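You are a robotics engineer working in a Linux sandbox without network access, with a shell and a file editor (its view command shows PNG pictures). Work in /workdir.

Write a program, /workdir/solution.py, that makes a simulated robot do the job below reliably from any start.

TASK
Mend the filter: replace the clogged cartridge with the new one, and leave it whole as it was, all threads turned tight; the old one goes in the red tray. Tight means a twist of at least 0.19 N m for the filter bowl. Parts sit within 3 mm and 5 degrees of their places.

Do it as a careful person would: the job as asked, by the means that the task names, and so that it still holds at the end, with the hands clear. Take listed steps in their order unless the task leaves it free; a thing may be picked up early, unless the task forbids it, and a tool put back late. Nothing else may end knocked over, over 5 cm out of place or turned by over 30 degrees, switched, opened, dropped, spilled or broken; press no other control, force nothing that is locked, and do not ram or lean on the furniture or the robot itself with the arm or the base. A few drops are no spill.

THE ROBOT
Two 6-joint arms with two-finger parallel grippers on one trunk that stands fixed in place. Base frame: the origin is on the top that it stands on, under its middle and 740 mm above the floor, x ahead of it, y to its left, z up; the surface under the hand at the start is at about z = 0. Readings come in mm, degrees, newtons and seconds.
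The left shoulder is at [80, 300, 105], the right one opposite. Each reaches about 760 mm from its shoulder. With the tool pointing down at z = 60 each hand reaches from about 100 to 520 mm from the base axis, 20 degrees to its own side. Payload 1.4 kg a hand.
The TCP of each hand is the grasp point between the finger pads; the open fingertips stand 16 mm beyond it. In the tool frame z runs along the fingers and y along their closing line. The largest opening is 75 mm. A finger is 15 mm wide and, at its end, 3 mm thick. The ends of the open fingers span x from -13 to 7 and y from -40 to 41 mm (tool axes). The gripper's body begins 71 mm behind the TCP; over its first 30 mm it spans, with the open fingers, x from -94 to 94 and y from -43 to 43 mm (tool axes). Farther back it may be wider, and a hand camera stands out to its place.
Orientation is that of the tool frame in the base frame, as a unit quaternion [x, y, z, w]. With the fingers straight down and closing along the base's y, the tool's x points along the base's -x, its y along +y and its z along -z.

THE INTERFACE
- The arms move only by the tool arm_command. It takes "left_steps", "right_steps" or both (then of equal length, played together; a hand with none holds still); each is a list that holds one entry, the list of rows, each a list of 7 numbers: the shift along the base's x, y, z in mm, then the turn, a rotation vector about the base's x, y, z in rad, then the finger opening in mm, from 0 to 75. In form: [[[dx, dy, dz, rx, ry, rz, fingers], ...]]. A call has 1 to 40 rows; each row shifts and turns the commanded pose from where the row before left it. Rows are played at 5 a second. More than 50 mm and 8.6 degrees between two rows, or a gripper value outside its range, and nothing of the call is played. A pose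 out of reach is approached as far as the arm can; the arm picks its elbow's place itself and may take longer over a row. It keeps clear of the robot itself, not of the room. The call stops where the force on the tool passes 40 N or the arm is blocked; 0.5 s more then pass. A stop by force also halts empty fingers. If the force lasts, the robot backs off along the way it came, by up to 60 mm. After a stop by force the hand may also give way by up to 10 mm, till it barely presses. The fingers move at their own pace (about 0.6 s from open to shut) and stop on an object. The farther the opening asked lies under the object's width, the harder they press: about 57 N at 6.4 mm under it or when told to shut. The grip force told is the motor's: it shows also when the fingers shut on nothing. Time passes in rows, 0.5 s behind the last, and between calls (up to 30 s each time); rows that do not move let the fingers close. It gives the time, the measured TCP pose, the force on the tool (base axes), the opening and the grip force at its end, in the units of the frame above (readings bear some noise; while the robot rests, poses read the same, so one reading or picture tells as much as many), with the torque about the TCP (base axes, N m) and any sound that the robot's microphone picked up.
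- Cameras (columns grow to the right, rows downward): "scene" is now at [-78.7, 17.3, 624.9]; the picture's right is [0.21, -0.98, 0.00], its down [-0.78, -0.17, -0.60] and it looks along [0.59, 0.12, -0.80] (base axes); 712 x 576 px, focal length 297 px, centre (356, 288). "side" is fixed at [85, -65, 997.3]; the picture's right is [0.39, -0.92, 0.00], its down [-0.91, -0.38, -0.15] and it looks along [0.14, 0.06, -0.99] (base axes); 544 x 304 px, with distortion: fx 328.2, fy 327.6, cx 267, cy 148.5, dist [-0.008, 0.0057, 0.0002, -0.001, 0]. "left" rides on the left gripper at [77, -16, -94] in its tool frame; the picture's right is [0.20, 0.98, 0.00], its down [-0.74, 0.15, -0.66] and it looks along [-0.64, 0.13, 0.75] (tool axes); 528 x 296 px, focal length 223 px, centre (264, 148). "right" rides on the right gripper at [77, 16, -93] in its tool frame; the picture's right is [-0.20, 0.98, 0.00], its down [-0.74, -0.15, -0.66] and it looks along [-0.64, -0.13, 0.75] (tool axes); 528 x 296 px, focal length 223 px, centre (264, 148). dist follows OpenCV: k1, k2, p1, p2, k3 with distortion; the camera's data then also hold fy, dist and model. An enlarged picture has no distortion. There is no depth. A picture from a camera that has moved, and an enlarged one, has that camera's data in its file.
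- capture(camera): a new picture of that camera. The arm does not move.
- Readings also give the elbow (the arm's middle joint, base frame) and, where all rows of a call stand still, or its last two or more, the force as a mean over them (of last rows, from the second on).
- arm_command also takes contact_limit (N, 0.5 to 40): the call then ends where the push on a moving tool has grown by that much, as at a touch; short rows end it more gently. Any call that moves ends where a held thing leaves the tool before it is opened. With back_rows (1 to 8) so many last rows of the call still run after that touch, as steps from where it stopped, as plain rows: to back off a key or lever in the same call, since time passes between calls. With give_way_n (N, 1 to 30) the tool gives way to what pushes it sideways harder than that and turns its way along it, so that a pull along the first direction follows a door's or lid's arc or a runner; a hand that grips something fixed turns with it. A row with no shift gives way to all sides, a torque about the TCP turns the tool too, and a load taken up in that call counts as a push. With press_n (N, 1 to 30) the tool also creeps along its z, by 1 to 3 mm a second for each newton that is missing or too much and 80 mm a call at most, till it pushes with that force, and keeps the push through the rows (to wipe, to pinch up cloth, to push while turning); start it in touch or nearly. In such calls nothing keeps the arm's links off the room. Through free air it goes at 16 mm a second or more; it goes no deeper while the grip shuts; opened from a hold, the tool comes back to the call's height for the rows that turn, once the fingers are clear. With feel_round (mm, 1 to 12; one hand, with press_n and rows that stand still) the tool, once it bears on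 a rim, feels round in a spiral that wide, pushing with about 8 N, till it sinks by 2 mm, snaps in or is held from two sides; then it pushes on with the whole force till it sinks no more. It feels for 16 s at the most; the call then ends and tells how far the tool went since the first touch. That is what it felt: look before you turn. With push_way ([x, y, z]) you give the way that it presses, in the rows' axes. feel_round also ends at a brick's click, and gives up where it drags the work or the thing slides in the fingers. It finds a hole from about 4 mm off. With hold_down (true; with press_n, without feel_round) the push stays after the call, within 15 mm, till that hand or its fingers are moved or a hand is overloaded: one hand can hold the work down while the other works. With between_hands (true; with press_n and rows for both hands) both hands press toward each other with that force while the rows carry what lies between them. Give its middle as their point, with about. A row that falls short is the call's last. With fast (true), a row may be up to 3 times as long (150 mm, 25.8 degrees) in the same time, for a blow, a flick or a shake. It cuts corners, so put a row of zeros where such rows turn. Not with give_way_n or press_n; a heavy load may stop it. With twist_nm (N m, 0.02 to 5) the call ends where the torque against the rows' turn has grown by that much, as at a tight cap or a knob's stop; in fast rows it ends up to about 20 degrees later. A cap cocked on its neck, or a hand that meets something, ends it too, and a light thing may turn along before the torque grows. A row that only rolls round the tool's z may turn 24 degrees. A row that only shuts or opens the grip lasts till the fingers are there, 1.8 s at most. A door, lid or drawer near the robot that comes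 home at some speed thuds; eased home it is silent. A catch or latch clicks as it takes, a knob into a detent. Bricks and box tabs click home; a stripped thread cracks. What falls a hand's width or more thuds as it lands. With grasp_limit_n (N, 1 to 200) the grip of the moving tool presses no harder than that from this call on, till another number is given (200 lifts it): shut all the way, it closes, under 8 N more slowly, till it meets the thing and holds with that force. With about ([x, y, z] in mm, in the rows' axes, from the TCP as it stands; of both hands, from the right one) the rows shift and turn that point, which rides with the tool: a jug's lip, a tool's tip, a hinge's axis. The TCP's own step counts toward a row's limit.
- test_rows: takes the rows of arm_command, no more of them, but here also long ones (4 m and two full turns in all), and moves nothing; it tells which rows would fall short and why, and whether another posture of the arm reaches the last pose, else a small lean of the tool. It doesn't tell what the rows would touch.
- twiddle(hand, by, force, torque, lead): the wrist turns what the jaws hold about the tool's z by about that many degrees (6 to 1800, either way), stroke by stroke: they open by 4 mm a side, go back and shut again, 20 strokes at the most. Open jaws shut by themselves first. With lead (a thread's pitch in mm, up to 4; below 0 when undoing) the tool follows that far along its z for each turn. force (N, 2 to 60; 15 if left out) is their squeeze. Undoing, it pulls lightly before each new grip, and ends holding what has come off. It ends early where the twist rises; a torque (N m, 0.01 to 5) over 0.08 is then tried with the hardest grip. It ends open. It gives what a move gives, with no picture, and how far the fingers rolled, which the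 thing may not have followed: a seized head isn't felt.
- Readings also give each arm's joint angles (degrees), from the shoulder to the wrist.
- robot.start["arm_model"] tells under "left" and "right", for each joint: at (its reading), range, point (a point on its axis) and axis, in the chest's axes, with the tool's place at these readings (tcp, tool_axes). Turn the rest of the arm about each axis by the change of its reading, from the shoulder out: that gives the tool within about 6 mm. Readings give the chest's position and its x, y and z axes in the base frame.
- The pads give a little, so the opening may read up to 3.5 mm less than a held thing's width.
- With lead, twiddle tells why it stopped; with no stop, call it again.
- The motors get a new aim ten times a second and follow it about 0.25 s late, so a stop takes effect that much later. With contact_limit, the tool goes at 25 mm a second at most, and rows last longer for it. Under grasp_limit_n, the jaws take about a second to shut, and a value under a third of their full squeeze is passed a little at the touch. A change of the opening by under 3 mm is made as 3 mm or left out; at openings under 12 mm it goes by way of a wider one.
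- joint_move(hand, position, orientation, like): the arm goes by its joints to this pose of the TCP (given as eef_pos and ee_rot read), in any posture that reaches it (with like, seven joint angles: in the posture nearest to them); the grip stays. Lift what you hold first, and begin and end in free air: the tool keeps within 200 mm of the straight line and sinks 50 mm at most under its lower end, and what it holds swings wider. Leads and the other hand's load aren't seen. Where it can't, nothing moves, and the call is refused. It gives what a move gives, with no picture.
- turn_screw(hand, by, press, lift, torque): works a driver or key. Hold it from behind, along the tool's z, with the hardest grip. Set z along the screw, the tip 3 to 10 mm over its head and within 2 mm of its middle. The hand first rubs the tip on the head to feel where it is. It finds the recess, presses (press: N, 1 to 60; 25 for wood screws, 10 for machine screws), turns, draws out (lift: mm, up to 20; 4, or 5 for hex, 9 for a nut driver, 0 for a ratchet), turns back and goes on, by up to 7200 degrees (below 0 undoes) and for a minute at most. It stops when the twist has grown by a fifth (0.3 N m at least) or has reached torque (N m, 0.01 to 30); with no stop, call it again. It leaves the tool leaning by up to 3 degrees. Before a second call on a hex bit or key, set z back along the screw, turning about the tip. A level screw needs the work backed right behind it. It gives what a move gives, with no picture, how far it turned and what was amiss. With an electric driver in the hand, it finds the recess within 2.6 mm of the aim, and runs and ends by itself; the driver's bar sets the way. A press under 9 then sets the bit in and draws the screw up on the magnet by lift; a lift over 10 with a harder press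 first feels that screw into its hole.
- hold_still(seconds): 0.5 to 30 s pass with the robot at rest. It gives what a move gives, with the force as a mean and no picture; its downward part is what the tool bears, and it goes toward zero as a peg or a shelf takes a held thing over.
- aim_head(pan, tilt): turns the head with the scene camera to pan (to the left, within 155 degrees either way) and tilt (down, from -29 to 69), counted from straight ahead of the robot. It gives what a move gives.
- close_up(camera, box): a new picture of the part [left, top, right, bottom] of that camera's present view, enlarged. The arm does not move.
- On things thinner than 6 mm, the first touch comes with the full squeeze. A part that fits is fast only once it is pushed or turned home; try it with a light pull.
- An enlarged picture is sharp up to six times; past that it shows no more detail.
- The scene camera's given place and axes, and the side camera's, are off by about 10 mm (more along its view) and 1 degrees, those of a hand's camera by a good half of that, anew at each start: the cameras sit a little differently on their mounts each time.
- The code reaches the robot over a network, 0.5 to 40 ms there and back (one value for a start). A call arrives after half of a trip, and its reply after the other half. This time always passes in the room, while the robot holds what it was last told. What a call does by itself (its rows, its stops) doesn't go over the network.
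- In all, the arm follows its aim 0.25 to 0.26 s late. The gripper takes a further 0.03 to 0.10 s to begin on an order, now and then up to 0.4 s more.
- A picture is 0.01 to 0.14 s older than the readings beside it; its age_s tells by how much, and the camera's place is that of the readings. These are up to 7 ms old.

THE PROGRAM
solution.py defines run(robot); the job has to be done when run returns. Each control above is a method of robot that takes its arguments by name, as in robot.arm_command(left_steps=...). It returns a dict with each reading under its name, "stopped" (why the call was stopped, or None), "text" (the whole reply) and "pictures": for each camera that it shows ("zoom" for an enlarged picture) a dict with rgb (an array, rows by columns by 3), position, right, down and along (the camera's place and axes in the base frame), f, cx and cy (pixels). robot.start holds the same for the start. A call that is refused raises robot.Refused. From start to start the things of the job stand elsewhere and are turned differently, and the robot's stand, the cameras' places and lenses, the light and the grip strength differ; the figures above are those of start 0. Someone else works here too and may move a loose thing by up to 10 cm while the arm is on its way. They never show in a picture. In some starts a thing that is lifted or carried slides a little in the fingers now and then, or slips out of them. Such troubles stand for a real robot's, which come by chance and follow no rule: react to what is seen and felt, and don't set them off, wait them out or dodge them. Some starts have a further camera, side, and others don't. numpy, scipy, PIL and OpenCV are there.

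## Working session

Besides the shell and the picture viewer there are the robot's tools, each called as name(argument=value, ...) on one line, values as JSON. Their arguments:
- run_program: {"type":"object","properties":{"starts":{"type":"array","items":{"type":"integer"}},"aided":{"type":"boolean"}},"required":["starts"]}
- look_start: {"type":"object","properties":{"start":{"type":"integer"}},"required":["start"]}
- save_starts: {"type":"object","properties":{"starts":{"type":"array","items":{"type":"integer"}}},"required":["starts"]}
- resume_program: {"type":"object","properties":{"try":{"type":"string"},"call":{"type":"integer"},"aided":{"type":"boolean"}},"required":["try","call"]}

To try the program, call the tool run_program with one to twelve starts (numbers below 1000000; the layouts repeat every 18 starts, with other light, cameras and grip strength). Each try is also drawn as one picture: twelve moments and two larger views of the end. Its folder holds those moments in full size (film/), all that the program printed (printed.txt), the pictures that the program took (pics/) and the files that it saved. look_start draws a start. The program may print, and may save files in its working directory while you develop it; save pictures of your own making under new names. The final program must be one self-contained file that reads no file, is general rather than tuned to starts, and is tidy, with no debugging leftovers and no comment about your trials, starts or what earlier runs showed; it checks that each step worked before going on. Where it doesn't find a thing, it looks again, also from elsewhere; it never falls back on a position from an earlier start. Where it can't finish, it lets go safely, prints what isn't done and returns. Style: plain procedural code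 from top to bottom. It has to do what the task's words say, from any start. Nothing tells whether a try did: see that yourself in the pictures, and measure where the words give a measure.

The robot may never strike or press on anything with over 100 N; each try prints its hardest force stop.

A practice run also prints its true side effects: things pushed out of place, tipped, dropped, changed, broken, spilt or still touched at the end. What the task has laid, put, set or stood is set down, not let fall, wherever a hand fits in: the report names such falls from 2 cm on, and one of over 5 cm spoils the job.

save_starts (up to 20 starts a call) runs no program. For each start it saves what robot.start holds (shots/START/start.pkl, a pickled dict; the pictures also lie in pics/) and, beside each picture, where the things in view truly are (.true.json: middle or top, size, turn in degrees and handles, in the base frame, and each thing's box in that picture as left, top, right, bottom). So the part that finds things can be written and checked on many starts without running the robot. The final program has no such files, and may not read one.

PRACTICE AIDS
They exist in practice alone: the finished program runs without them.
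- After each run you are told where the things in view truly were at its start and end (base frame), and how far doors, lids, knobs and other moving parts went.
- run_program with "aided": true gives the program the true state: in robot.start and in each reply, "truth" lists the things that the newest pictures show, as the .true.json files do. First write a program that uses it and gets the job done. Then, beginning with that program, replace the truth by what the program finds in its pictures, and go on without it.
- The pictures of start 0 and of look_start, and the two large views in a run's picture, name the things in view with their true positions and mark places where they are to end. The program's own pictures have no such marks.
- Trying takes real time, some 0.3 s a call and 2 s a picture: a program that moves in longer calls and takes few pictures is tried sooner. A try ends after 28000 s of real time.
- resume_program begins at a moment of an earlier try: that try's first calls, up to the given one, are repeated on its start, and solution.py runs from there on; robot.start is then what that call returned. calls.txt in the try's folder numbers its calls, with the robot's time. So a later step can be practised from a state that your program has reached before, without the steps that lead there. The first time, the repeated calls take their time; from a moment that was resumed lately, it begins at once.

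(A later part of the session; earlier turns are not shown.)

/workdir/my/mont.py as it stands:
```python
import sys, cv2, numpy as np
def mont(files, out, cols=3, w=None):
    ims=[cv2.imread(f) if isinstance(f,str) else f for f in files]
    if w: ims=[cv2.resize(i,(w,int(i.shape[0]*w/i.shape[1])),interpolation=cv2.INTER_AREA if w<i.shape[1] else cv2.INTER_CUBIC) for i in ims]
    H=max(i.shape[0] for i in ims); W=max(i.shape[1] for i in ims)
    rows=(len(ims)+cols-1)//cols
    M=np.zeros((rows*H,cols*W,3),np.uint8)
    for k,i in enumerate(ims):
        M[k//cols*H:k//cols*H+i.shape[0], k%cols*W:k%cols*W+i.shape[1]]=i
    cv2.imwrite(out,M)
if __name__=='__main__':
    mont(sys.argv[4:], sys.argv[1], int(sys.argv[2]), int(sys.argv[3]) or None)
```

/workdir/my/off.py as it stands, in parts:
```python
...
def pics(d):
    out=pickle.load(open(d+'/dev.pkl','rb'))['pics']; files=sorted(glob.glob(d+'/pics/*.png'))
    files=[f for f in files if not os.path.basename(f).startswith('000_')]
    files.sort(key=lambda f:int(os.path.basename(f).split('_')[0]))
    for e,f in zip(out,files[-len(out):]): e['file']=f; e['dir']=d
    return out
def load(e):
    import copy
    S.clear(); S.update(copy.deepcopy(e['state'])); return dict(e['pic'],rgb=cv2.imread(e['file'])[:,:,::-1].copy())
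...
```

```bash
cd /workdir; cat src/5_find.py
```

```text
# ---------------------------------------------------------------- finding the filter and the tray

def blobs(picture, cue, level):
    _, _, stats, centres = cv2.connectedComponentsWithStats((cue_image(picture, cue, 1.0) > level).astype(np.uint8))
    return [centres[i] for i in np.argsort(-stats[:, 4]) if i and stats[i, 4] > 20]


def around(name, border):
    """Points that enclose a thing, for an enlarged picture."""
    points = carry(place(name), np.vstack([piece["points"] for piece in solids(name)]))
    return np.vstack([points + step for step in box(*[(-border, border)] * 3)])


def fit(picture, name, groups, holder, spread, pivot=None, hunt=24, enough=0.45):
    """Fit a thing to the picture, starting from the best of each group of poses in its holder's frame,
    and keep the best fit. If the thing isn't there, all stays as it was."""
    before, results = dict(S), []
    for poses in groups:
        S.update(x=before["x"].copy(), P=before["P"].copy())
        scores = []
        for pose in poses:
            assume(name, pose, holder, spread, pivot)
            line = outline(picture, riders(name), 4)
            scores.append(-1 if line is None else best_shift(picture, line, hunt)[1])
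        assume(name, poses[int(np.argmax(scores))], holder, spread, pivot)
        results.append((observe(picture, riders(name), hunt, enough), dict(S)))
    share, best = max(results, key=lambda result: result[0])
    S.clear()
    S.update(best if share >= enough else before)
    return share >= enough


def find_filter():
    picture = take_picture("scene")
    for pixel in blobs(picture, "blue", 0.12):
        point = on_plane(picture, pixel, 40)[0] * (1, 1, 0)
        if 120 < point[0] < 480 and abs(point[1]) < 300:
            poses = [frame(point, turn(UP, angle)) @ frame((44.5, 0, 0)) for angle in range(0, 360, 5)]
            assume("board", poses[0], None, np.zeros(6))
            assume("head", frame((-44.5, 0, 0)), "board", [0.6, 0.6, 0.01, 0.01, 0.01, 0.4])
            if fit(picture, "board", [poses], None, [10, 10, 0.01, 0.05, 0.05, 4], point, 8, 0.3):
                observe(take_picture("scene", around("board", 10)), riders("board"), enough=0.4)
                return True
    return False


def find_tray(camera):
    picture = take_picture(camera)
    for pixel in blobs(picture, "red", 0.25):
        point = on_plane(picture, pixel, 30)[0]
        if 50 < point[0] < 550 and abs(point[1]) < 500:
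            point[2] = min(ground(point), BOARD_TOP)
            poses = [inverse(place("board")) @ frame(point, turn(UP, angle)) for angle in range(0, 90, 10)]
            if fit(picture, "tray", [poses], "board", [10, 10, 0.01, 0.05, 0.05, 8], hunt=8):
                return True
    return False


def look(hand):
    """Set the arm's errors right by a picture of the filter and its board."""
    doubt("board", [0.1, 0.1, 0, 0, 0, 0.03])
    doubt("head", [0.15, 0.15, 0, 0, 0, 0.05])
    unsure = np.diag(S["P"])[SLOT[hand]][3:9].max() > 1
    hunt, enough = (60, 0.7) if unsure else (0, 0.55)
    return observe(take_picture(hand), ["head", "board"], hunt, enough) >= enough


def face_filter(hand, swing, back, height, lean):
    centre = place("head")[:3, 3]
    heading = bearing(hand, centre) + swing
    rest(other(hand))
    for more in range(0, 24, 3):
        pose = frame(centre + turn(UP, heading) @ (-back, 0, height), tool_axes(heading, lean + more))
        if leeway(hand, joints_for(hand, pose)) > 2.5:
            travel(hand, pose)
            return True
    return False


def look_from(hand, *view):
    return face_filter(hand, *view) and look(hand)


def calibrate(hand):
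    """Find how the camera sits from the look of the fingers, and the arm's errors from views of the filter."""
    views = ((0, 130, 170, 28), (45, 70, 190, 12), (-45, 70, 190, 12), (0, 70, 180, 10),
             (25, 130, 200, 22), (-25, 130, 200, 22), (0, 100, 220, 16))
    mounts = [[frame((0, y, z)) @ S[hand]["mount"] for y in range(-10, 11, 5)] for z in (0, -7, 7, -14, 14)]
    for view in views:
        if fit(take_picture(hand), hand + " camera", mounts, hand, MOUNT_ERRORS, None, 16, 0.6):
            break
        face_filter(hand, *view)
    else:
        raise Trouble("the fingers were not seen")
    seen = 0
    for view in views:
        seen += look_from(hand, *view)
        if seen == 4:
            return
    raise Trouble("the filter was not seen from the hand")


# ---------------------------------------------------------------- finding the parts

def upright(part):
    return place(part)[2, 2] > 0.7


def lying(part):
    return abs(place(part)[2, 2]) <= 0.7


def spins(part, pose):
    """The bowl's ribs may stand at any angle."""
    return [pose @ frame(axes=turn(UP, angle)) for angle in (range(0, 45, 4) if part == "bowl" else (0,))]


def masked_cue(picture, part):
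    """The part's cue, blanked where the filter and the other parts are."""
    names = [name for name in ("head",) + PARTS if name in S and name not in riders(part)]
    mask = np.zeros(picture["rgb"].shape[:2], np.uint8)
    for name, pose in zip(names, in_view(picture, names)):
        for piece in solids(name):
            cv2.fillConvexPoly(mask, cv2.convexHull(project(picture, carry(pose, piece["points"])).astype(np.int32)), 1)
    return np.where(mask, np.float32("nan"), cue_image(picture, SHAPES[part][0]["cue"], 1.2))


def stand_out(picture, image, part, middles, axis):
    """How well the outline of a part with this axis would suit the image at each of these places."""
    view = inverse(place(picture["camera"]))
    middles, axis = carry(view, middles), view[:3, :3] @ axis
    across = np.cross(axis, middles)
    across /= np.linalg.norm(across, axis=1, keepdims=True)
    basis = np.stack([across, np.cross(across, axis), -np.sign(middles @ axis)[:, None] * axis], axis=1)
    half = [(np.cos(a), np.sin(a), 1) for a in np.linspace(0, np.pi, 7)] + [(1, 0, z) for z in np.linspace(-0.7, 0.7, 5)]
    rim, size = np.vstack([half, np.negative(half)]), np.array(SIZE[part])[[0, 0, 1]] * (1, 1, 0.5)
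    inside, outside = (sample(image, project(picture, middles[:, None] + rim * (size + border) @ basis)) for border in (-3.5, 3.5))
    edges = np.nan_to_num((inside - outside) / (np.abs(inside - outside) + 0.04), nan=0.2)
    return (edges.mean(axis=1) + np.minimum(*np.split(edges, 2, axis=1)).mean(axis=1)) / 2


def likely_poses(picture, part):
    """For the best few places, the part's best standing and lying pose there, in the board's frame."""
    spots = carry(place("board"), box(range(-270, 191, 5), range(-400, 401, 5), (0,)))
    spots = spots[spots[:, 0] > 60]
    spots[:, 2] = ground(spots)
    ways = [np.eye(3)] + [turn(UP, angle) @ turn((0, 1, 0), 90) for angle in range(0, 180, 15)]
    radius, height = SIZE[part]
    lifts, image = [height / 2] + [radius] * 12, masked_cue(picture, part)
    scores = np.array([stand_out(picture, image, part, spots + lift * UP, way[:, 2]) for way, lift in zip(ways, lifts)])
    for _ in range(6):
        near = np.linalg.norm(spots - spots[scores.max(axis=0).argmax()], axis=1) < 45
        best = scores[:, near].max(axis=1)
        if best.max() < 0.2:
            return
        yield [inverse(place("board")) @ frame(spots[near][scores[k, near].argmax()] + lifts[k] * UP, ways[k]) @ frame(-height / 2 * UP)
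               for k in (0, 1 + best[1:].argmax())]
        scores[:, near] = -1


def look_at(camera, part, poses=None, enough=0.45):
    """Whether a loose part is about where it is thought to be, or at one of these poses on the board.
    One that lies may be propped on something, which a hand's camera can tell."""
    propped = poses is None and camera in HANDS and lying(part)
    spread = [6, 6, 2.5, 4, 4, 6] if propped else [6, 6, 0.5, 0.7, 0.7, 6]
    poses = poses or [inverse(place("board")) @ place(part)]
    points = np.vstack([carry(place("board") @ pose, lathe((SIZE[part][0] + 20, -20), np.add(SIZE[part], 20))) for pose in poses])
    middle = carry(poses[0], SIZE[part][1] / 2 * UP)
    groups = [spins(part, pose) for pose in poses]
    return fit(take_picture(camera, points), part, groups, "board", spread, middle, 36, enough)


def look_on_head(camera, part, enough=0.4):
    """Whether a part stands on the filter's head, in its place or up to a centimetre over it."""
    groups = [spins(part, frame((SEAT[part] + rise) * UP)) for rise in (0, 4.5, 9)]
    points = carry(place("head") @ groups[0][0], lathe((SIZE[part][0] + 12, -10), np.add(SIZE[part], 20)))
    play = 1.5 if part == "bowl" else 0.6
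    return fit(take_picture(camera, points), part, groups, "head", [play, play, 3, play, play, 4], None, 8, enough)


def look_in_hand(hand, part):
    """Find how the part sits in the fingers now: it may have slid or swung."""
    if not holding(hand):
        raise Trouble("the %s slipped out of the fingers" % NAMES[part])
    grip, pivot, down = inverse(place(hand)) @ place(part), PINCH * UP, -place(hand)[2, :3] * (1, 0, 1)
    moved = [frame(pivot + slide * down, turn((0, 1, 0), swing)) @ frame(-pivot) @ grip
             for slide in (0, -4, 4, 8, 13) for swing in (0, -4, 4, -9, 9, -15, 15)]
    return fit(take_picture(hand, around(part, 12)), part, [[grip], moved], hand, [2, 0.7, 2.5, 1, 3, 2], pivot, 12, 0.4)


def find_part(camera, part):
    rival = {"old": "new", "new": "old"}.get(part)
    if (rival is None or S[rival]["holder"] != "head") and look_on_head(camera, part, 0.55):
        return True
    picture = take_picture(camera, around("board", 70) if camera == "scene" else None)
    for poses in likely_poses(picture, part):
        poses += [poses[1] @ frame(shift * UP) for shift in (-10, 10)]
        if part == "bowl" or len(riders(part)) > 1:
            poses += [pose @ flipped(part) for pose in poses]
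        if look_at(camera, part, poses, 0.5):
            return True
    return False


def search(name):
    """Look for the tray or a part with the head camera, and then from each hand."""
    for camera in ("scene",) + HANDS:
        if camera == "scene":
            rest("left")
            rest("right")
        else:
            look_from(camera, 0, 200, 260, 10)
        if find_tray(camera) if name == "tray" else find_part(camera, name):
            return
    raise Trouble("the %s was not found" % NAMES[name])
```

```bash
cd /workdir; sed -n 1,350p src/6_job.py
```

```text
# ---------------------------------------------------------------- picking up and setting down

DEPTH = {"bowl": 21, "cap": 5, "old": 19, "new": 19}  # how far from its end a part is gripped
SQUEEZE = {"bowl": 30, "cap": 50, "old": 30, "new": 25}
SWINGS = (0, 20, -20, 40, -40, 60, -60, 80, -80)


def base_of(part):
    """The cap and the old cartridge move as one until they are pulled apart."""
    return S[part]["holder"] if S[part]["holder"] in PARTS else part


def symmetric(part):
    return part in ("old", "new") and riders(part) == [part]


def crosswise(grip):
    """Whether a part at this pose in the tool frame is held by its two ends."""
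    return abs(grip[1, 2]) > 0.7


def breadth(part, grip):
    return SIZE[part][1] if crosswise(grip) else 2 * SIZE[part][0]


def span(part, grip, play=26):
    return min(75, breadth(part, grip) + play)


def pinch_pose(point, heading, lean):
    axes = tool_axes(heading, lean)
    return frame(point - PINCH * axes[:, 2], axes)


def stance(part):
    """A frame at the middle of a part, with z upward. If the part lies, x points to its foot."""
    pose, axes = place(part), np.eye(3)
    if lying(part):
        side = np.cross(pose[:3, 2], UP) / np.hypot(*pose[:2, 2])
        axes = np.column_stack([-pose[:3, 2], side, np.cross(side, pose[:3, 2])])
    return frame(carry(pose, SIZE[part][1] / 2 * UP), axes)


def ways_to_grip(hand, part):
    """Each way is a cost, the hand's pose in the part's stance and whether it is one for a tight spot.
    A standing part is taken by its upper end, a lying one rather by its foot with the camera over its top."""
    out, ways = SIZE[part][1] / 2 - DEPTH[part], []
    if not lying(part):
        heading = bearing(hand, place(part)[:3, 3])
        for lean, swing, tight in itertools.product(range(10, 38, 3), SWINGS, (False, True)):
            ways.append((lean + 50 * tight, pinch_pose(out * UP, heading + swing, lean), tight))
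        return ways
    ends = (1, 0) if len(riders(part)) > 1 else (1, 0, -1)
    for lean, tight in itertools.product(range(1, 38, 6), (False, True)):
        shallow = frame(-2.5 * tight * UP)
        for end, heading, roll in itertools.product(ends, (0, 180), (0, 12, -12, 24, -24)):
            awkward = end == 0 or end < 0 and not symmetric(part)
            cost = lean + abs(roll) + 50 * tight + 99 * awkward + 15 * ((end >= 0) == (heading > 0))
            pose = frame((end * out, 0, 0), turn((1, 0, 0), roll)) @ pinch_pose(np.zeros(3), heading, lean)
            ways.append((cost, pose @ shallow, tight))
        for heading in (90, -90) if symmetric(part) else ():
            ways.append((lean + 30 * tight + 90, pinch_pose(np.zeros(3), heading, lean) @ shallow, tight))
    return ways


def hover_height(part):
    return DEPTH[part] + 24


def plan_grip(part, rise, hands, goal=None):
    """The hand, its pose in the part's stance and its opening: rather the first hand, and rather so that
    the part can be brought straight to the goal, which is a spot and a height over it."""
    without = PARTS if "head" in holders(part) else riders(base_of(part))
    ways = [(cost + 10 * rank, hand, way, tight) for rank, hand in enumerate(hands) for cost, way, tight in ways_to_grip(hand, part)]
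    for _, hand, way, tight in sorted(ways, key=lambda entry: entry[0]):
        pose = stance(part) @ way
        grip = inverse(pose) @ place(part)
        opening = span(part, grip, 14 if tight else 26)
        if (possible(hand, pose, max(rise, hover_height(part)) + 5, without, opening, -3 if tight else 8)
                and (goal is None or plan_release(hand, part, grip, *goal, 15) is not None)):
            return hand, way, opening
    if goal:
        return plan_grip(part, rise, hands)
    raise Trouble("the %s is out of reach" % NAMES[part])


def pick(part, rise, hands, goal=None):
    base = base_of(part)
    hand, way, opening = plan_grip(part, rise, hands, goal)
    rest(other(hand))
    set_fingers(hand, opening)
    travel(hand, above(stance(part) @ way, hover_height(part)))
    look(hand)
    on_head = S[base]["holder"] == "head"
    if not (look_on_head(hand, base) if on_head else look_at(hand, base)):
        raise Trouble("the %s is not where it was" % NAMES[base])
    pose = stance(part) @ way
    reach(hand, above(pose, hover_height(part) - 8), 2.5)
    reach(hand, above(pose, 4), 2)
    reach(hand, pose)
    set_fingers(hand, 0, SQUEEZE[part])
    if abs(width(hand) - breadth(part, inverse(pose) @ place(part)) + 1) > 4:
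        raise Trouble("the fingers missed the %s" % NAMES[part])
    take_in_hand(hand, base)
    if part == "bowl" and on_head:
        glide(hand, above(pose, 18))
        if place(hand)[2, 3] < pose[2, 3] + 9:
            S["thread"] = "started"
            glide(hand, pose)
            let_go(part, "head", place(part))
            raise Trouble("the bowl still hangs on its thread")
    glide(hand, above(pose, rise))
    return hand


def take_in_hand(hand, part):
    """The closing fingers have centred and squared the part. The held end of a cartridge counts as its top."""
    grip, half = inverse(place(hand)) @ place(part), SIZE[part][1] / 2 * UP
    if symmetric(part) and inverse(grip)[2, 3] < half[2]:
        grip = grip @ flipped(part)
    square = aligning(grip[:3, 2], grip[:3, 2] * ((0, 1, 0) if crosswise(grip) else (1, 0, 1))) @ grip[:3, :3]
    assume(part, frame(carry(grip, half) * (1, 0, 1), square) @ frame(-half), hand, [2, 1, 2, 1.5, 2, 1.5])


def resting(part, axes, spot):
    """The pose, standing or lying, nearest to these axes at which a part rests on this spot."""
    axis = axes[:, 2]
    axes = aligning(axis, axis * ((0, 0, 1) if abs(axis[2]) > 0.7 else (1, 1, 0))) @ axes
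    low = (carry(inverse(place(part)), rims(riders(part))) @ axes[2]).min()
    return frame(spot - (*axes[:2, 2] * SIZE[part][1] / 2, low), axes)


def release_pose(part, grip, spot, heading):
    return resting(part, tool_axes(heading) @ grip[:3, :3], spot) @ inverse(grip)


def plan_release(hand, part, grip, spot, rise, spare=0):
    """A heading at which the hand can set the part down on this spot, or None."""
    without = PARTS if spot[2] > 50 else riders(part)
    for swing in SWINGS:
        heading = bearing(hand, spot) + swing
        pose = above(release_pose(part, grip, spot, heading), 4)
        if possible(hand, pose, max(rise, hover_height(part)) + spare - 4, without, span(part, grip)):
            return heading
    return None


def grip_of(part):
    return inverse(place(S[part]["holder"])) @ place(part)


def hover_over(part, spot, rise):
    hand = S[part]["holder"]
    heading = plan_release(hand, part, grip_of(part), spot, rise)
    if heading is None:
        raise Trouble("the place for the %s is out of reach" % NAMES[part])
    rest(other(hand))
    travel(hand, above(release_pose(part, grip_of(part), spot, heading), rise))
    return heading


def let_go(part, holder, pose):
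    hand = S[part]["holder"]
    set_fingers(hand, span(part, grip_of(part)))
    assume(part, inverse(place(holder)) @ pose, holder, [1.5, 1.5, 0.5, 0.5, 0.5, 2])
    glide(hand, above(true_pose(hand, S[hand]["goal"]), hover_height(part)))
    look(hand)


def set_down(part, holder, spot):
    """Set a held part down on a spot of the board or the tray."""
    hand = S[part]["holder"]
    heading = hover_over(part, carry(place(holder), spot), 30)
    look(hand)
    if holder == "tray":
        if not fit(take_picture(hand), "tray", [[grip_of("tray")]], "board", [6, 6, 0.01, 0.05, 0.05, 4], enough=0.3):
            raise Trouble("the tray is not where it was")
    look_in_hand(hand, part)
    pose = release_pose(part, grip_of(part), carry(place(holder), spot), heading)
    reach(hand, above(pose, 9), 3)
    reach(hand, above(pose, 1), 2)
    for depth in range(0, 70, 6):
        press(hand, -3.5 * UP)
        if place(hand)[2, 3] > pose[2, 3] - depth - 4.5:
            break
        glide(hand, above(pose, -depth - 6))
    press(hand, -1 * UP)
    middle = carry(place(part), SIZE[part][1] / 2 * UP)
    let_go(part, "board", resting(part, place(part)[:3, :3], np.r_[middle[:2], ground(middle)]))
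    if not look_at(hand, part):
        raise Trouble("the %s did not stay where it was set" % NAMES[part])


def park(part):
    """Set a held part down on a free spot of the board, not hidden behind another."""
    hand, things = S[part]["holder"], posts()
    local = box(range(-100, 91, 15), range(-270, 271, 15), (BOARD_TOP,))
    spots = carry(place("board"), local)
    free = np.array([room(spot[None], things) for spot in spots]) - SIZE[part][0]
    in_sight = np.array([room(np.linspace(spot, place("scene")[:3, 3], 30), things) for spot in spots]) > SIZE[part][0]
    out, way, apart = (np.linalg.norm((spots - point)[:, :2], axis=1)
                       for point in (S[hand]["points"][0], place(hand)[:3, 3], place(other(hand))[:3, 3]))
    free[(apart < 200) & holding(other(hand))] = 0
    order = np.argsort(0.05 * np.abs(out - 290) + 0.03 * way - np.minimum(free, 45) - 20 * in_sight)
    for spare, index in itertools.chain(itertools.product([15], order[:80]), itertools.product([0], order)):
        if free[index] > 8 and plan_release(hand, part, grip_of(part), spots[index], 30, spare) is not None:
            return set_down(part, "board", local[index])
    raise Trouble("there is no free spot for the %s" % NAMES[part])


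# ---------------------------------------------------------------- both hands on one part

def ease(hand, pose):
    """How well the arm can take this pose and back away from it, clear of the things on the bench."""
    joints = joints_for(hand, pose)
    if margin(hand, joints) < 0:
        return -99
    clear = room(carry(pose, skin(hand, 75, load=False)), posts()) - 15
    return min(20, clear, leeway(hand, joints), leeway(hand, joints_for(hand, pose @ frame(-70 * UP), joints)))


def plan_meeting(hand, end):
    """Where the hand is to hold out a free end, and the other hand's pose on that end."""
    side, helper, plans = np.sign(S[hand]["points"][0, 1]), other(hand), []
    mine, turns = inverse(end) @ place(hand), range(0, 360, 30)
    its = [pinch_pose(np.zeros(3), angle, 10) for angle in turns]
    near = carry(mine, skin(hand, width(hand), load=False))
    gaps = [np.linalg.norm(near[:, None] - carry(pose, skin(helper, 60, load=False)), axis=2).min() for pose in its]
    for ahead, toward, slope in itertools.product((230, 270, 310), (90, 115, 140), (90, 60)):
        offer = frame((ahead, -30 * side, 215), turn(UP, -toward * side) @ turn((0, 1, 0), slope))
        takes = [ease(helper, offer @ pose) for pose in its]
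        for k, angle in enumerate(turns):
            pose = offer @ frame(axes=turn(UP, angle)) @ mine
            merits = np.minimum(ease(hand, pose), np.minimum(np.roll(takes, -k), gaps))
            plans.append((merits.max() + 0.01 * slope, pose, its[merits.argmax()]))
    merit, pose, grip = max(plans, key=lambda plan: plan[0])
    if merit < 2:
        raise Trouble("the hands cannot meet")
    return pose, grip


def meet(hand, part):
    """Hold out the part's far end and let the other hand grip it."""
    base, helper = base_of(part), other(hand)
    look_in_hand(hand, base)
    top_free = part == "cap" and base == "old" or (inverse(place(part)) @ place(hand))[2, 3] < SIZE[part][1] / 2
    end = (np.eye(4) if top_free else flipped(part)) @ frame((SIZE[part][1] - DEPTH[part]) * UP)
    mine, its = plan_meeting(hand, place(part) @ end)
    rest(helper)
    travel(hand, mine)
    reach(hand, mine, 2)
    look_in_hand(hand, base)
    set_fingers(helper, 75)
    travel(helper, place(part) @ end @ its @ frame(-70 * UP))
    seen = 0
    for back, hunt in ((70, 40), (36, 16)):
        reach(helper, place(part) @ end @ its @ frame(-back * UP), 2.5)
        seen += observe(take_picture(helper, around(base, hunt)), riders(base), hunt, 0.4) >= 0.4
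    if not seen:
        raise Trouble("the other hand does not see the %s" % NAMES[part])
    reach(helper, place(part) @ end @ its @ frame(-6 * UP), 2)
    reach(helper, place(part) @ end @ its)
    set_fingers(helper, 0, 50)
    if abs(width(helper) - 2 * SIZE[part][0] + 1) > 4:
        raise Trouble("the other hand missed the %s" % NAMES[part])


def back_off(hand, distance):
    glide(hand, true_pose(hand, S[hand]["goal"]) @ frame(-distance * UP))


def pull_apart(hand, part):
    """The hand holds the cap or the old cartridge; the other hand takes this part off it."""
    helper, kept = other(hand), "cap" if part == "old" else "old"
    meet(hand, part)
    set_fingers(hand, 0, 50)
    axis = place("old")[:3, 2] * (1 if part == "cap" else -1)
    poses = {name: inverse(place(who)) @ place(name) for name, who in ((kept, hand), (part, helper))}
    gap = (place(helper) - place(hand))[:3, 3] @ axis
    for force in range(4, 35, 3):
        must(drive({who: [S[who]["goal"] + S[who]["lead"] + yielding(who, way * force * axis)]
                    for who, way in ((helper, 1), (hand, -1))}, 0.2))
        if (place(helper) - place(hand))[:3, 3] @ axis > gap + 16:
            break
    else:
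        raise Trouble("the cap does not come off")
    for name, who in ((kept, hand), (part, helper)):
        assume(name, poses[name], who, [2, 1, 2, 2, 2, 2])
    for who in HANDS:
        back_off(who, 45)


def stand_up(part):
    """Pass a lying or overturned part to the other hand, which stands it on the board.
    If it can only be taken by both ends, it is first laid down in a better place."""
    for _ in range(3):
        if upright(part):
            return
        hand = pick(part, 50, HANDS)
        if not crosswise(grip_of(part)):
            meet(hand, part)
            set_fingers(hand, 75)
            take_in_hand(other(hand), part)
            back_off(hand, 55)
        park(part)
    if not upright(part):
        raise Trouble("the %s could not be stood up" % NAMES[part])


# ---------------------------------------------------------------- the bowl's thread

STROKE = 70  # the hand turns from this far on one side to as far on the other
SINK = 1.2  # how far the bowl goes along its thread in a stroke
PULL = 9  # how far the hand is told to rise while it unscrews; the soft arm makes a light pull of it
TIGHT = 0.4  # N m as read at the wrist, friction included


def turning_pose(hand, height, swing):
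    centre = place("head")[:3, 3]
    return frame(centre + height * UP, tool_axes(bearing(hand, centre) + swing))


def swing_to(hand, height, swing, pace, **options):
    """Turn the upright hand about the filter's axis."""
    now = true_pose(hand, S[hand]["goal"])
    start = np.array([now[2, 3], turn_between(now, turning_pose(hand, height, 0))[2]])
    path = [S[hand]["goal"]]
    for between in np.linspace(start, (height, swing), int(abs(swing - start[1]) / 10) + 2)[1:]:
        path.append(joints_for(hand, turning_pose(hand, *between), path[-1]))
    S[hand]["goal"] = path[-1]
    return drive({hand: np.array(path[1:]) + S[hand]["lead"]}, pace, **options)


def over_bowl(hand, height):
    """The most upright pose that the hand can take at this height over the filter."""
    centre = place("head")[:3, 3]
    poses = [pinch_pose(centre + height * UP, bearing(hand, centre), lean) for lean in range(45)]
    return next((pose for pose in poses if margin(hand, joints_for(hand, pose)) > 2), poses[-1])


def straddle():
    """Bring the better placed hand's open fingers down round the bowl. Gives the hand and its height."""
    _, hand, height = max((min(6, *(margin(hand, joints_for(hand, turning_pose(hand, height + 10, swing)))
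                                    for swing in (-STROKE, 0, STROKE))) + 0.1 * height, hand, height)
                          for hand in HANDS for height in (90, 93, 96))
    rest(other(hand))
    set_fingers(hand, 75)
    travel(hand, over_bowl(hand, 175))
```

```bash
cd /workdir; sed -n 351,700p src/6_job.py
```

```text
    if not (look(hand) and look_on_head(hand, "bowl")):
        raise Trouble("the bowl was not seen on the filter")
    reach(hand, over_bowl(hand, 158), 2)
    reach(hand, over_bowl(hand, 125), 2)
    reach(hand, turning_pose(hand, height + 5, 0), 2)
    look(hand)
    return hand, height


def grip_bowl(hand, height, swing):
    must(swing_to(hand, height, swing, 1.25))
    reach(hand, turning_pose(hand, height, swing), 1.8)
    set_fingers(hand, 0, 35)
    if abs(width(hand) - 55) > 4:
        raise Trouble("the fingers missed the bowl")


def leave_bowl(hand, height):
    set_fingers(hand, 75)
    must(swing_to(hand, height + 5, 0, 1.25))
    glide(hand, over_bowl(hand, 125))
    glide(hand, over_bowl(hand, 175))
    look(hand)


def unscrew():
    """Turn the bowl back, pulling lightly, till it rises from its thread."""
    hand, height = straddle()
    for stroke in range(16):
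        grip_bowl(hand, height, -STROKE)
        low = place(hand)[2, 3]
        must(swing_to(hand, low + PULL, -STROKE, 0.5))
        blocked = swing_to(hand, low + PULL, STROKE, 1.0 if stroke else 0.5, twist_nm=0.65)
        if blocked or place(hand)[2, 3] > low + SINK + 1.5:
            pose = true_pose(hand, S[hand]["goal"])
            glide(hand, above(pose, low + PULL + 4 - pose[2, 3]))
            free = place(hand)[2, 3] > low + 6
            glide(hand, above(pose, low - pose[2, 3]))
            if free:
                S["thread"] = "free"
                assume("bowl", frame(THREAD_START * UP), "head", [0.5, 0.5, 1, 0.5, 0.5, 2])
                return leave_bowl(hand, height)
        set_fingers(hand, 75)
    raise Trouble("the bowl does not come loose")


def twist(hand):
    return S["reply"][hand + "_wrist_torque"][2]


def tighten_on(hand, height):
    """Finish a stroke in small steps. Gives whether the bowl became tight."""
    swing = turn_between(place(hand), turning_pose(hand, height, 0))[2]
    while swing > -STROKE - 2:
        swing -= 3 if twist(hand) > 0.15 else 8
        must(swing_to(hand, height, swing, 0.5))
        if twist(hand) > TIGHT:
            take_reply(S["robot"].hold_still(seconds=0.5))
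            if twist(hand) > TIGHT - 0.05:
                return True
    return False


def screw_down():
    """Gives whether the bowl went down its thread and became tight."""
    hand, height = straddle()
    S["thread"] = "started"
    for stroke in range(16):
        level = height + max(SINK, 5 - SINK * stroke)
        grip_bowl(hand, level, STROKE)
        if swing_to(hand, level - SINK, -STROKE, 0.8, twist_nm=0.17) and tighten_on(hand, level - SINK):
            leave_bowl(hand, height)
            if not (look_on_head(hand, "bowl") and seated("bowl")):
                rest(hand)
                if not (look_on_head("scene", "bowl") and seated("bowl")):
                    return False
            S["thread"] = "tight"
            return True
        set_fingers(hand, 75)
    leave_bowl(hand, height)
    return False


# ---------------------------------------------------------------- fitting the parts

CLEAR = {"new": 20, "cap": 17, "bowl": 72}  # how far over its place a part is still free
PUSHES = {"new": (3, 7, 12), "cap": (3, 7, 12, 17, 22, 27), "bowl": (3, 5)}
AIM = (-0.5, -0.7)  # how far ahead and to the left of the filter's axis a part in its place appears to be
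MISSES = ((0, 0), (0, 0), (-1.6, 0), (0.8, -1.4), (0.8, 1.4), (-1.2, -2), (-1.2, 2), (2.3, 0))


def seated(part, height=None):
    if S[part]["holder"] != "head":
        return False
    pose, slack = grip_of(part), 2.8 if part == "new" else 4.5
    return np.linalg.norm(pose[:3, 3] - (height or SEAT[part]) * UP) < slack and pose[2, 2] > np.cos(np.radians(1.6 * slack))


def dipped(pose, ahead, height, tilt):
    """The hand's pose with the cap moved ahead and up from its place and its near rim dipped."""
    foot, across = (pose @ grip_of("cap"))[:3, 3], pose[:3, 1]
    return frame(foot + ahead * np.cross(across, UP) + height * UP, turn(across, -tilt)) @ frame(-foot) @ pose


def hook_on(hand, pose):
    """The cap has hardly any play, so it is put on aslant, which centres the cartridge in it, and then
    straightened. Gives whether it went over the cartridge."""
    reach(hand, dipped(pose, -0.5, CLEAR["cap"] + 4, 21), 1.5)
    reach(hand, dipped(pose, -0.5, CLEAR["cap"], 21), 0.8)
    for ahead, tilt in ((-0.5, 21), (2.5, 21), (2.5, 0)):
        glide(hand, dipped(pose, ahead, -1, tilt), 0.25)
    left = place(hand)[2, 3] - pose[2, 3]
    if left < 6.2:
        reach(hand, above(pose, left - 0.5), 1.5)
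    return left < 6.2


def lower_in(hand, part, pose):
    """Lower a held part straight toward its place. Gives whether nothing was in the way."""
    reach(hand, above(pose, CLEAR[part]), 1)
    for height in np.arange(CLEAR[part], 0, -16)[1:]:
        glide(hand, above(pose, height), 0.3)
        if place(hand)[2, 3] > pose[2, 3] + height + 6:
            return False
    return True


def press_home(hand, part, pose):
    glide(hand, pose, 0.2)
    for force in PUSHES[part]:
        press(hand, -force * UP)
    press(hand, -2 * UP)
    return place(hand)[2, 3] < pose[2, 3] + 4


def fit_part(part, height):
    stand_up(part)
    spot, rise = carry(place("head"), height * UP), CLEAR[part] + 8
    hand = pick(part, rise if S[part]["holder"] == "head" else 30, by_distance("tray")[::-1], (spot, rise))
    look_in_hand(hand, part)
    heading = hover_over(part, spot, rise)
    for miss in MISSES:
        look(hand)
        look_in_hand(hand, part)
        spot = carry(place("head"), height * UP) + turn(UP, heading) @ (*np.add(AIM, miss), 0)
        pose = release_pose(part, grip_of(part), spot, heading)
        if (hook_on(hand, pose) if part == "cap" else lower_in(hand, part, pose)) and press_home(hand, part, pose):
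            let_go(part, "head", frame(carry(place("head"), height * UP), aligning(place(part)[:3, 2], UP) @ place(part)[:3, :3]))
            if look_on_head(hand, part) and seated(part, height):
                return
            raise Trouble("the %s does not sit in its place" % NAMES[part])
        glide(hand, above(pose, rise))
    raise Trouble("the %s does not go in" % NAMES[part])


def by_distance(name):
    return sorted(HANDS, key=lambda hand: np.linalg.norm(S[hand]["points"][0] - place(name)[:3, 3]))


# ---------------------------------------------------------------- the job

def cap_on_old():
    assume("cap", frame((SEAT["cap"] - SEAT["old"]) * UP), "old", [0.2, 0.2, 0.2, 0.3, 0.3, 0.01])


def survey():
    """Find the filter, the arms' errors, the tray and the new cartridge."""
    forget()
    for pan in (0, 25, -25):
        if find_filter():
            break
        S["robot"].aim_head(pan=pan, tilt=55)
        S["views"]["scene"] = take_picture("scene")
        forget()
    else:
        raise Trouble("the filter was not found")
    for part in ("bowl", "old"):
        assume(part, frame(SEAT[part] * UP), "head", [0.3, 0.3, 0.3, 0.3, 0.3, 2])
    cap_on_old()
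    for hand in HANDS:
        rest(hand)
    for hand in HANDS:
        calibrate(hand)
    search("tray")
    search("new")


def lose(part):
    assume(part, frame((-900, 0, 0)), "board", np.ones(6))


def withdraw(hand):
    """Take the hand straight away from where it worked, as far as its joints allow."""
    S[hand].update(goal=S[hand]["joints"], lead=np.zeros(6))
    pose = place(hand)
    way = UP if pose[2, 2] < -0.75 else -pose[:3, 2]
    for distance in range(int(np.clip(220 - pose[2, 3], 0, 80)) if way is UP else 60, 5, -10):
        if leeway(hand, joints_for(hand, frame(distance * way) @ pose, S[hand]["joints"])) > 2.5:
            return glide(hand, frame(distance * way) @ pose)


def empty_hands():
    for hand in sorted(HANDS, key=lambda hand: len(held_by(hand))):
        if not (held_by(hand) and holding(hand)):
            for part in held_by(hand):
                lose(base_of(part))
            if S[hand]["opening"] == 0:
                set_fingers(hand, 75)
        withdraw(hand)
    for part in PARTS:
        if part in S and S[part]["holder"] in HANDS:
            park(part)


def take_stock():
    """Put down what is held, get out of the way and see where everything is."""
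    empty_hands()
    for hand in HANDS:
        rest(hand)
    if observe(take_picture("scene", around("board", 10)), riders("board"), enough=0.4) < 0.4 and not find_filter():
        raise Trouble("the filter was not found")
    search("tray")
    covered = S["thread"] != "free"
    for part in PARTS:
        holder = S[part]["holder"]
        if holder in PARTS or holder == "head" and covered:
            continue
        if not (look_on_head("scene", part) if holder == "head" else look_at("scene", part)):
            lose(part)
            search(part)
        if S[part]["holder"] == "head":
            covered, hand = True, by_distance("tray")[1]
            look_from(hand, 0, 30, 185, 15)
            look_on_head(hand, part)
            rest(hand)


def remove_bowl():
    if S["thread"] != "free":
        unscrew()
    if S["bowl"]["holder"] == "head":
        hand = pick("bowl", CLEAR["bowl"] + 8, by_distance("tray")[::-1])
        look_in_hand(hand, "bowl")
        park("bowl")


def remove_cap():
    """The old cartridge may come out with the cap; then both hands pull them apart."""
    first, second = ("cap", "old") if upright("old") else ("old", "cap")
    in_filter = S["old"]["holder"] == "head"
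    hand = pick(first, 45, by_distance("tray")[::-1 if first == "cap" else 1])
    assume("cap", inverse(place(hand)) @ place("cap"), hand, [2, 1, 2, 1.5, 2, 1.5])
    if not (in_filter and look_on_head(hand, "old", 0.6)):
        cap_on_old()
        pull_apart(hand, second)
    for hand in HANDS:
        if S["old"]["holder"] == hand:
            discard_old()
        if S["cap"]["holder"] == hand:
            park("cap")


def discarded():
    return S["old"]["holder"] == "board" and in_tray(carry(place("old"), SIZE["old"][1] / 2 * UP))


def discard_old():
    if S["old"]["holder"] not in HANDS:
        pick("old", 45, by_distance("tray"), (carry(place("tray"), TRAY_FLOOR * UP), 45))
    set_down("old", "tray", TRAY_FLOOR * UP)


def mend():
    """Do what is still to be done."""
    if not (seated("new") and seated("cap")):
        remove_bowl()
    if S["cap"]["holder"] == "old":
        remove_cap()
    if not discarded():
        discard_old()
    for part in ("new", "cap"):
        if not seated(part):
            fit_part(part, SEAT[part])
    if S["thread"] == "free" and not seated("bowl", THREAD_START):
        fit_part("bowl", THREAD_START)
    if S["thread"] != "tight" and not screw_down():
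        remove_bowl()
        raise Trouble("the bowl did not take its thread")


def not_done():
    if "new" not in S:
        return ["the whole job"]
    checks = {"the old cartridge in the tray": discarded(), "the new cartridge in its place": seated("new"),
              "the cap on it": seated("cap"), "the bowl screwed tight": S["thread"] == "tight"}
    return [words for words, done in checks.items() if not done]


def give_up():
    """Set down what is held; failing that, lower it till it touches. Then open and back away."""
    try:
        empty_hands()
    except (Trouble, S["robot"].Refused):
        for hand in filter(holding, HANDS):
            rows = [[0, 0, -8, 0, 0, 0, 0]] * 30
            take_reply(S["robot"].arm_command(**{hand + "_steps": [rows]}, contact_limit=8))
            set_fingers(hand, 75)
            S["robot"].arm_command(**{hand + "_steps": [[[0, 0, 15, 0, 0, 0, 75]] * 4]})
    print("Not done: " + ", ".join(not_done() or ["the last check"]))


def work():
    for _ in range(ATTEMPTS):
        try:
            if "new" in S:
                take_stock()
            else:
                survey()
            if not not_done():
                print("The filter is mended.")
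                return
            mend()
        except (Trouble, S["robot"].Refused) as trouble:
            print(trouble)
    give_up()


def run(robot):
    begin(robot)
    work()
```

```bash
cd /workdir; cat my/off.py my/t67.py my/e41.py my/e40.py my/build.py my/v.py my/sum.py; ls runs | tail -30
```

```text
import sys,pickle,glob,json,time,os
sys.path.insert(0,'/workdir/my')
exec(open('/workdir/my/lib.py').read())
from mont import mont
np.set_printoptions(precision=1,suppress=True,linewidth=200)
def draw(pic,names,scale=1.5,gap=2,im=None):
    if im is None: im=cv2.resize(np.ascontiguousarray(pic['rgb'][:,:,::-1]),None,fx=scale,fy=scale,interpolation=cv2.INTER_CUBIC)
    line=outline(pic,names,gap)
    if line:
        off,tr=edge_offsets(pic,line,2)
        for p,o,t in zip(line['pixel'],off,tr):
            cv2.circle(im,tuple(int(v) for v in ((p+.5)*scale-.5)*8),8,(0,255,0) if t>.3 and abs(o)<1.3 else (255,0,255),-1,cv2.LINE_AA,3)
    return im
def pics(d):
    out=pickle.load(open(d+'/dev.pkl','rb'))['pics']; files=sorted(glob.glob(d+'/pics/*.png'))
    files=[f for f in files if not os.path.basename(f).startswith('000_')]
    files.sort(key=lambda f:int(os.path.basename(f).split('_')[0]))
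    for e,f in zip(out,files[-len(out):]): e['file']=f; e['dir']=d
    return out
def load(e):
    import copy
    S.clear(); S.update(copy.deepcopy(e['state'])); return dict(e['pic'],rgb=cv2.imread(e['file'])[:,:,::-1].copy())
def est_rel(part):
    T=place(part); H=place('head'); yaw=np.degrees(np.arctan2(H[1,0],H[0,0]))
    return turn(UP,-yaw)@(carry(T,(0,0,SIZE[part][1]/2))-H[:3,3]),np.degrees(np.arccos(np.clip(T[2,2],-1,1)))
from off import *
from multiprocessing import Pool
G=fit.__globals__; _cue=cue_image
def mk(f):
    def cue_image(picture,cue,blur):
        if cue!='rust': return _cue(picture,cue,blur)
        store=picture.setdefault('cues',{})
        if (cue,blur) not in store:
            r,g,b=cv2.split(cv2.GaussianBlur(picture['rgb'].astype(np.float32),(0,0),blur)); t=r+g+b+30
            store[cue,blur]=f((r-b)/t,(r-g)/t,np.log(t)).astype(np.float32)
        return store[cue,blur]
    return cue_image
def cart(body,ring):
    pieces=[solid(lathe((15.6,4),(15.6,66)),body,5)]
    for end,way in ((0,-1),(70,1)):
        pieces+=[solid(lathe((16,end),(16,end-4*way)),ring,5),solid(lathe((16,end)),"any",5.2,way*UP),solid(lathe((5.6,end)),"any",5.4,way*UP)]
    return pieces
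hue=lambda w,r: 2*r-w
tri=lambda w,r,p=0.1: np.maximum(np.minimum(hue(w,r),2*p-hue(w,r)),-0.06)
V={'now':(None,'brown','brown'),
   'A':(lambda w,r,l: tri(w,r)+0.4*np.minimum(w,.15)-0.03*l,'rust','brown'),
   'B':(lambda w,r,l: tri(w,r)+0.4*np.minimum(w,.15)-0.03*l,'rust','any'),
   'C':(lambda w,r,l: tri(w,r)+np.minimum(w,.15)-np.maximum(r-.22,0)-0.07*l,'rust','any'),
   'D':(lambda w,r,l: np.minimum(hue(w,r),0.06)+0.5*np.minimum(w,.15)-np.maximum(r-.22,0)-0.05*l,'rust','any'),
   'E':(lambda w,r,l: 1.5*np.minimum(hue(w,r),0.08)+np.minimum(w,.1)-1.5*np.maximum(r-.22,0)-0.05*l,'rust','any')}
def use(v):
    f,b,r=V[v]; G['cue_image']=mk(f); SHAPES['old']=cart(b,r)
def job(d):
    out=[]; P=pics(d)
    for e,nx in zip(P,P[1:]):
        st=e['state']; s=e['stack']
        if 'old' not in st or 'clogged cartridge' not in e['truth']: continue
        kind=None
        if s[-1]=='look_in_hand' and st['old']['holder'] in HANDS and s[-2] in('meet','set_down') and (s[-2]=='meet' or 'discard_old' in s): kind='hand'
        elif s[-1]=='meet' and 'pull_apart' in s: kind='helper'
        elif s[-1]=='look_at' and 'discard_old' in s: kind='at '+s[-2]
        elif s[-1]=='look_on_head' and s[-2]=='pick' and 'remove_cap' in s: kind='head'
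        if not kind: continue
        row=[]
        for v in V:
            use(v); p=load(e); G['take_picture']=lambda *a:p
            hand=p['camera'].split()[0]
            if kind=='hand': look_in_hand(hand,'old')
            elif kind=='helper': observe(p,riders('old'),40,.4)
            elif kind=='head': look_on_head(hand,'old')
            else: look_at(hand,'old')
            T=e['truth']; err=np.nan
            if 'filter head' in T: err=np.linalg.norm(est_rel('old')[0]-np.array(T['clogged cartridge']['centre'])+np.array(T['filter head']['centre'])*(1,1,0))
            row.append((observe(p,riders('old'),enough=9),err))
        out.append((kind,row))
    return out
if __name__=='__main__':
    with Pool(2) as P: R=sum(P.map(job,sorted(glob.glob('/workdir/runs/03[35]*'))),[])
    np.set_printoptions(precision=2)
    for k in sorted({k for k,_ in R}):
        a=np.array([r for kk,r in R if kk==k]); print(k,len(a),'mean',a[:,:,0].mean(0),'min',a[:,:,0].min(0),'err',np.nanmedian(a[:,:,1],0))

DROP=dict(n=0,done=False,which=None)
_drive=drive
def drive(paths,pace=1.0,**k):
    import traceback as tb
    hand=list(paths)[0]
    if DROP['which'] is None:
        rng=np.random.default_rng(int(S['views']['scene']['rgb'].astype(np.int64).sum())); DROP.update(which=int(rng.choice(WHICH)),share=rng.uniform(.15,.9))
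    if tb.extract_stack()[-2].name=='travel' and holding(hand):
        DROP['n']+=1
        if DROP['n']==DROP['which'] and not DROP['done']:
            DROP['done']=True; robot=S['robot']; w=width(hand)
            class Loose:
                def arm_command(s,**k):
                    rows=k[hand+'_steps'][0]; i=int(DROP['share']*len(rows)); rows=[list(r) for r in rows[:i+3]]
                    for r in rows[i:]: r[6]=min(75,w+10)
                    robot.arm_command(**{hand+'_steps':[rows]})
                    say('DROPPED',held_by(hand),'carry',DROP['n'],'share',round(DROP['share'],2))
                    r=robot.arm_command(**{hand+'_steps':[[[0.]*6+[0.]]*2]},grasp_limit_n=8)
                    return dict(r,stopped='the held thing left the tool (practice)')
            S['robot']=Loose()
            try: return _drive(paths,pace,**k)
            finally: S['robot']=robot
    return _drive(paths,pace,**k)
WHICH=[1,2,2,3,3,4,4,5,5,6,7]

def resumed():
    global ATTEMPTS
    ATTEMPTS=4
    try:
        take_stock(); discard_old(); say('discarded',discarded())
    except Trouble as e: print(e)
import sys,glob,pickle,zlib,base64
s=''.join(open(f).read() for f in sorted(glob.glob('/workdir/src/[0-9]*.py')))
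a=sys.argv[1:]
if a and a[0]=='final': open('/workdir/solution.py','w').write(s); sys.exit()
open('/workdir/my/lib.py','w').write(s)
if a and a[0]!='-': s+=open(a[0]).read()
if len(a)>1:
    st=pickle.load(open(a[1]+'/dev.pkl','rb'))['states']; k=[k for k in st if k[0]==int(a[2])][0]
    s+=f"\nRESUME={base64.b64encode(zlib.compress(pickle.dumps(st[k])))!r}\nRESUME_CALL={k[0]}\n"
open('/workdir/solution.py','w').write(s+open('/workdir/my/devtail.py').read())
from off import *
d=sorted(glob.glob(f'/workdir/runs/{sys.argv[1]}*'))[0]; E={e['n']:e for e in pics(d)}; ims=[]
for a in sys.argv[3:]:
    n,*names=a.split(':'); p=load(E[int(n)]); names=[k for k in names if k]
    im=draw(p,names,600/p['rgb'].shape[1]) if names else cv2.resize(p['rgb'][:,:,::-1],None,fx=600/p['rgb'].shape[1],fy=600/p['rgb'].shape[1],interpolation=cv2.INTER_AREA)
    if im.shape[0]>400: im=im[(im.shape[0]-400)//2:][:400].copy()
    cv2.putText(im,n,(5,20),0,.6,(0,0,255),2); ims.append(im)
mont(ims,'/workdir/my/m.png',int(sys.argv[2]))
import sys,glob,re
for d in sorted(glob.glob(f'/workdir/runs/{sys.argv[1]}*'),key=lambda d:int(d.split('start')[1])):
    L=open(d+'/log.txt').read().split('\n'); out=[]; cur=None; last=None
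    for l in L:
        m=re.match(r'\[(\d+) ([\d.]+)\]',l)
        if not m:
            if l.strip(): out.append('!'+l.strip()[:80])
            continue
        n=int(m[1])
        if '> fit_part' in l: cur=l.split()[4]; out.append(f'{n}:{cur}'); 
        elif re.search(r'> (screw_down|take_stock|stand_up|unscrew|remove_cap)',l):
            out.append(f'{n}:'+l.split()[3]); cur=cur if 'stand_up' in l else None
        elif cur and re.search(r"observe \d+ \w+ \['head', 'board'\]",l): out[-1]+='.'
        elif 'DROPPED' in l: out.append(f'\n     {n} '+l[l.index('DROPPED'):])
        elif 'TROUBLE' in l and l.split('TROUBLE')[1]!=last: last=l.split('TROUBLE')[1]; out.append(f'\n     {n} <<{last[:75]}>>')
        elif 'STOPPED' in l and 'torque grew' not in l and 'held thing' not in l: out.append(f'\n     {n} STOP {l[-140:-50]}')
        if 'TROUBLE' not in l: last=None
    s=int(d.split('start')[1]); print(s,f'(L{s%18})',' '.join(out))
031_start2
032_start13
032_start2
032_start5
032_start7
032_start8
032_start9
033_start108
033_start109
033_start111
033_start112
033_start114
033_start118
033_start119
033_start120
033_start122
033_start123
033_start124
033_start125
034_start119
035_start108
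035_start109
035_start200
035_start201
035_start202
035_start203
035_start204
035_start205
035_start206
035_start207
```

```bash
cd /workdir/my; python3 ../my/build.py - ; cat > t68.py <<'E'
from off import *
ims=[]
for d,ns in (('035_start109',(192,202)),('035_start206',(152,162)),('035_start207',(145,155))):
    E={e['n']:e for e in pics('/workdir/runs/'+d)}
    for n in ns:
        p=load(E[n]); print(d,n,E[n]['stack'][-3:],p['rgb'].shape,p['f'], E[n]['truth'].get('clogged cartridge'))
        im=cv2.resize(p['rgb'][:,:,::-1],None,fx=712/p['rgb'].shape[1],fy=712/p['rgb'].shape[1]); 
        ims.append(im[(im.shape[0]-400)//2:][:400].copy() if im.shape[0]>400 else im)
mont(ims,'/workdir/my/m.png',2)
E
python3 t68.py
```

```text
035_start109 192 ['take_stock', 'search', 'find_part'] (576, 712, 3) 539.9 {'name': 'clogged cartridge', 'centre': [350.0, 106.0, 33.0], 'size': [32.0, 32.0, 70.0], 'yaw': 147.0, 'tilt': 100, 'foot_top_z': [8.0, 59.0]}
035_start109 202 ['take_stock', 'search', 'find_part'] (296, 528, 3) 223.0 {'name': 'clogged cartridge', 'centre': [350.0, 106.0, 33.0], 'size': [32.0, 32.0, 70.0], 'yaw': 147.0, 'tilt': 100, 'foot_top_z': [8.0, 59.0]}
035_start206 152 ['take_stock', 'search', 'find_part'] (576, 712, 3) 541.2 {'name': 'clogged cartridge', 'centre': [259.0, 61.0, 43.0], 'size': [32.0, 32.0, 70.0], 'yaw': -179.0, 'tilt': 60, 'foot_top_z': [11.0, 76.0]}
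035_start206 162 ['take_stock', 'search', 'find_part'] (296, 528, 3) 223.0 {'name': 'clogged cartridge', 'centre': [259.0, 61.0, 43.0], 'size': [32.0, 32.0, 70.0], 'yaw': -179.0, 'tilt': 60, 'foot_top_z': [11.0, 76.0]}
035_start207 145 ['take_stock', 'search', 'find_part'] (576, 712, 3) 549.4 {'name': 'clogged cartridge', 'centre': [309.0, 45.0, 35.0], 'size': [32.0, 32.0, 70.0], 'yaw': -2.0, 'tilt': 95, 'foot_top_z': [9.0, 60.0]}
035_start207 155 ['take_stock', 'search', 'find_part'] (296, 528, 3) 223.0 {'name': 'clogged cartridge', 'centre': [309.0, 45.0, 35.0], 'size': [32.0, 32.0, 70.0], 'yaw': -2.0, 'tilt': 95, 'foot_top_z': [9.0, 60.0]}
```

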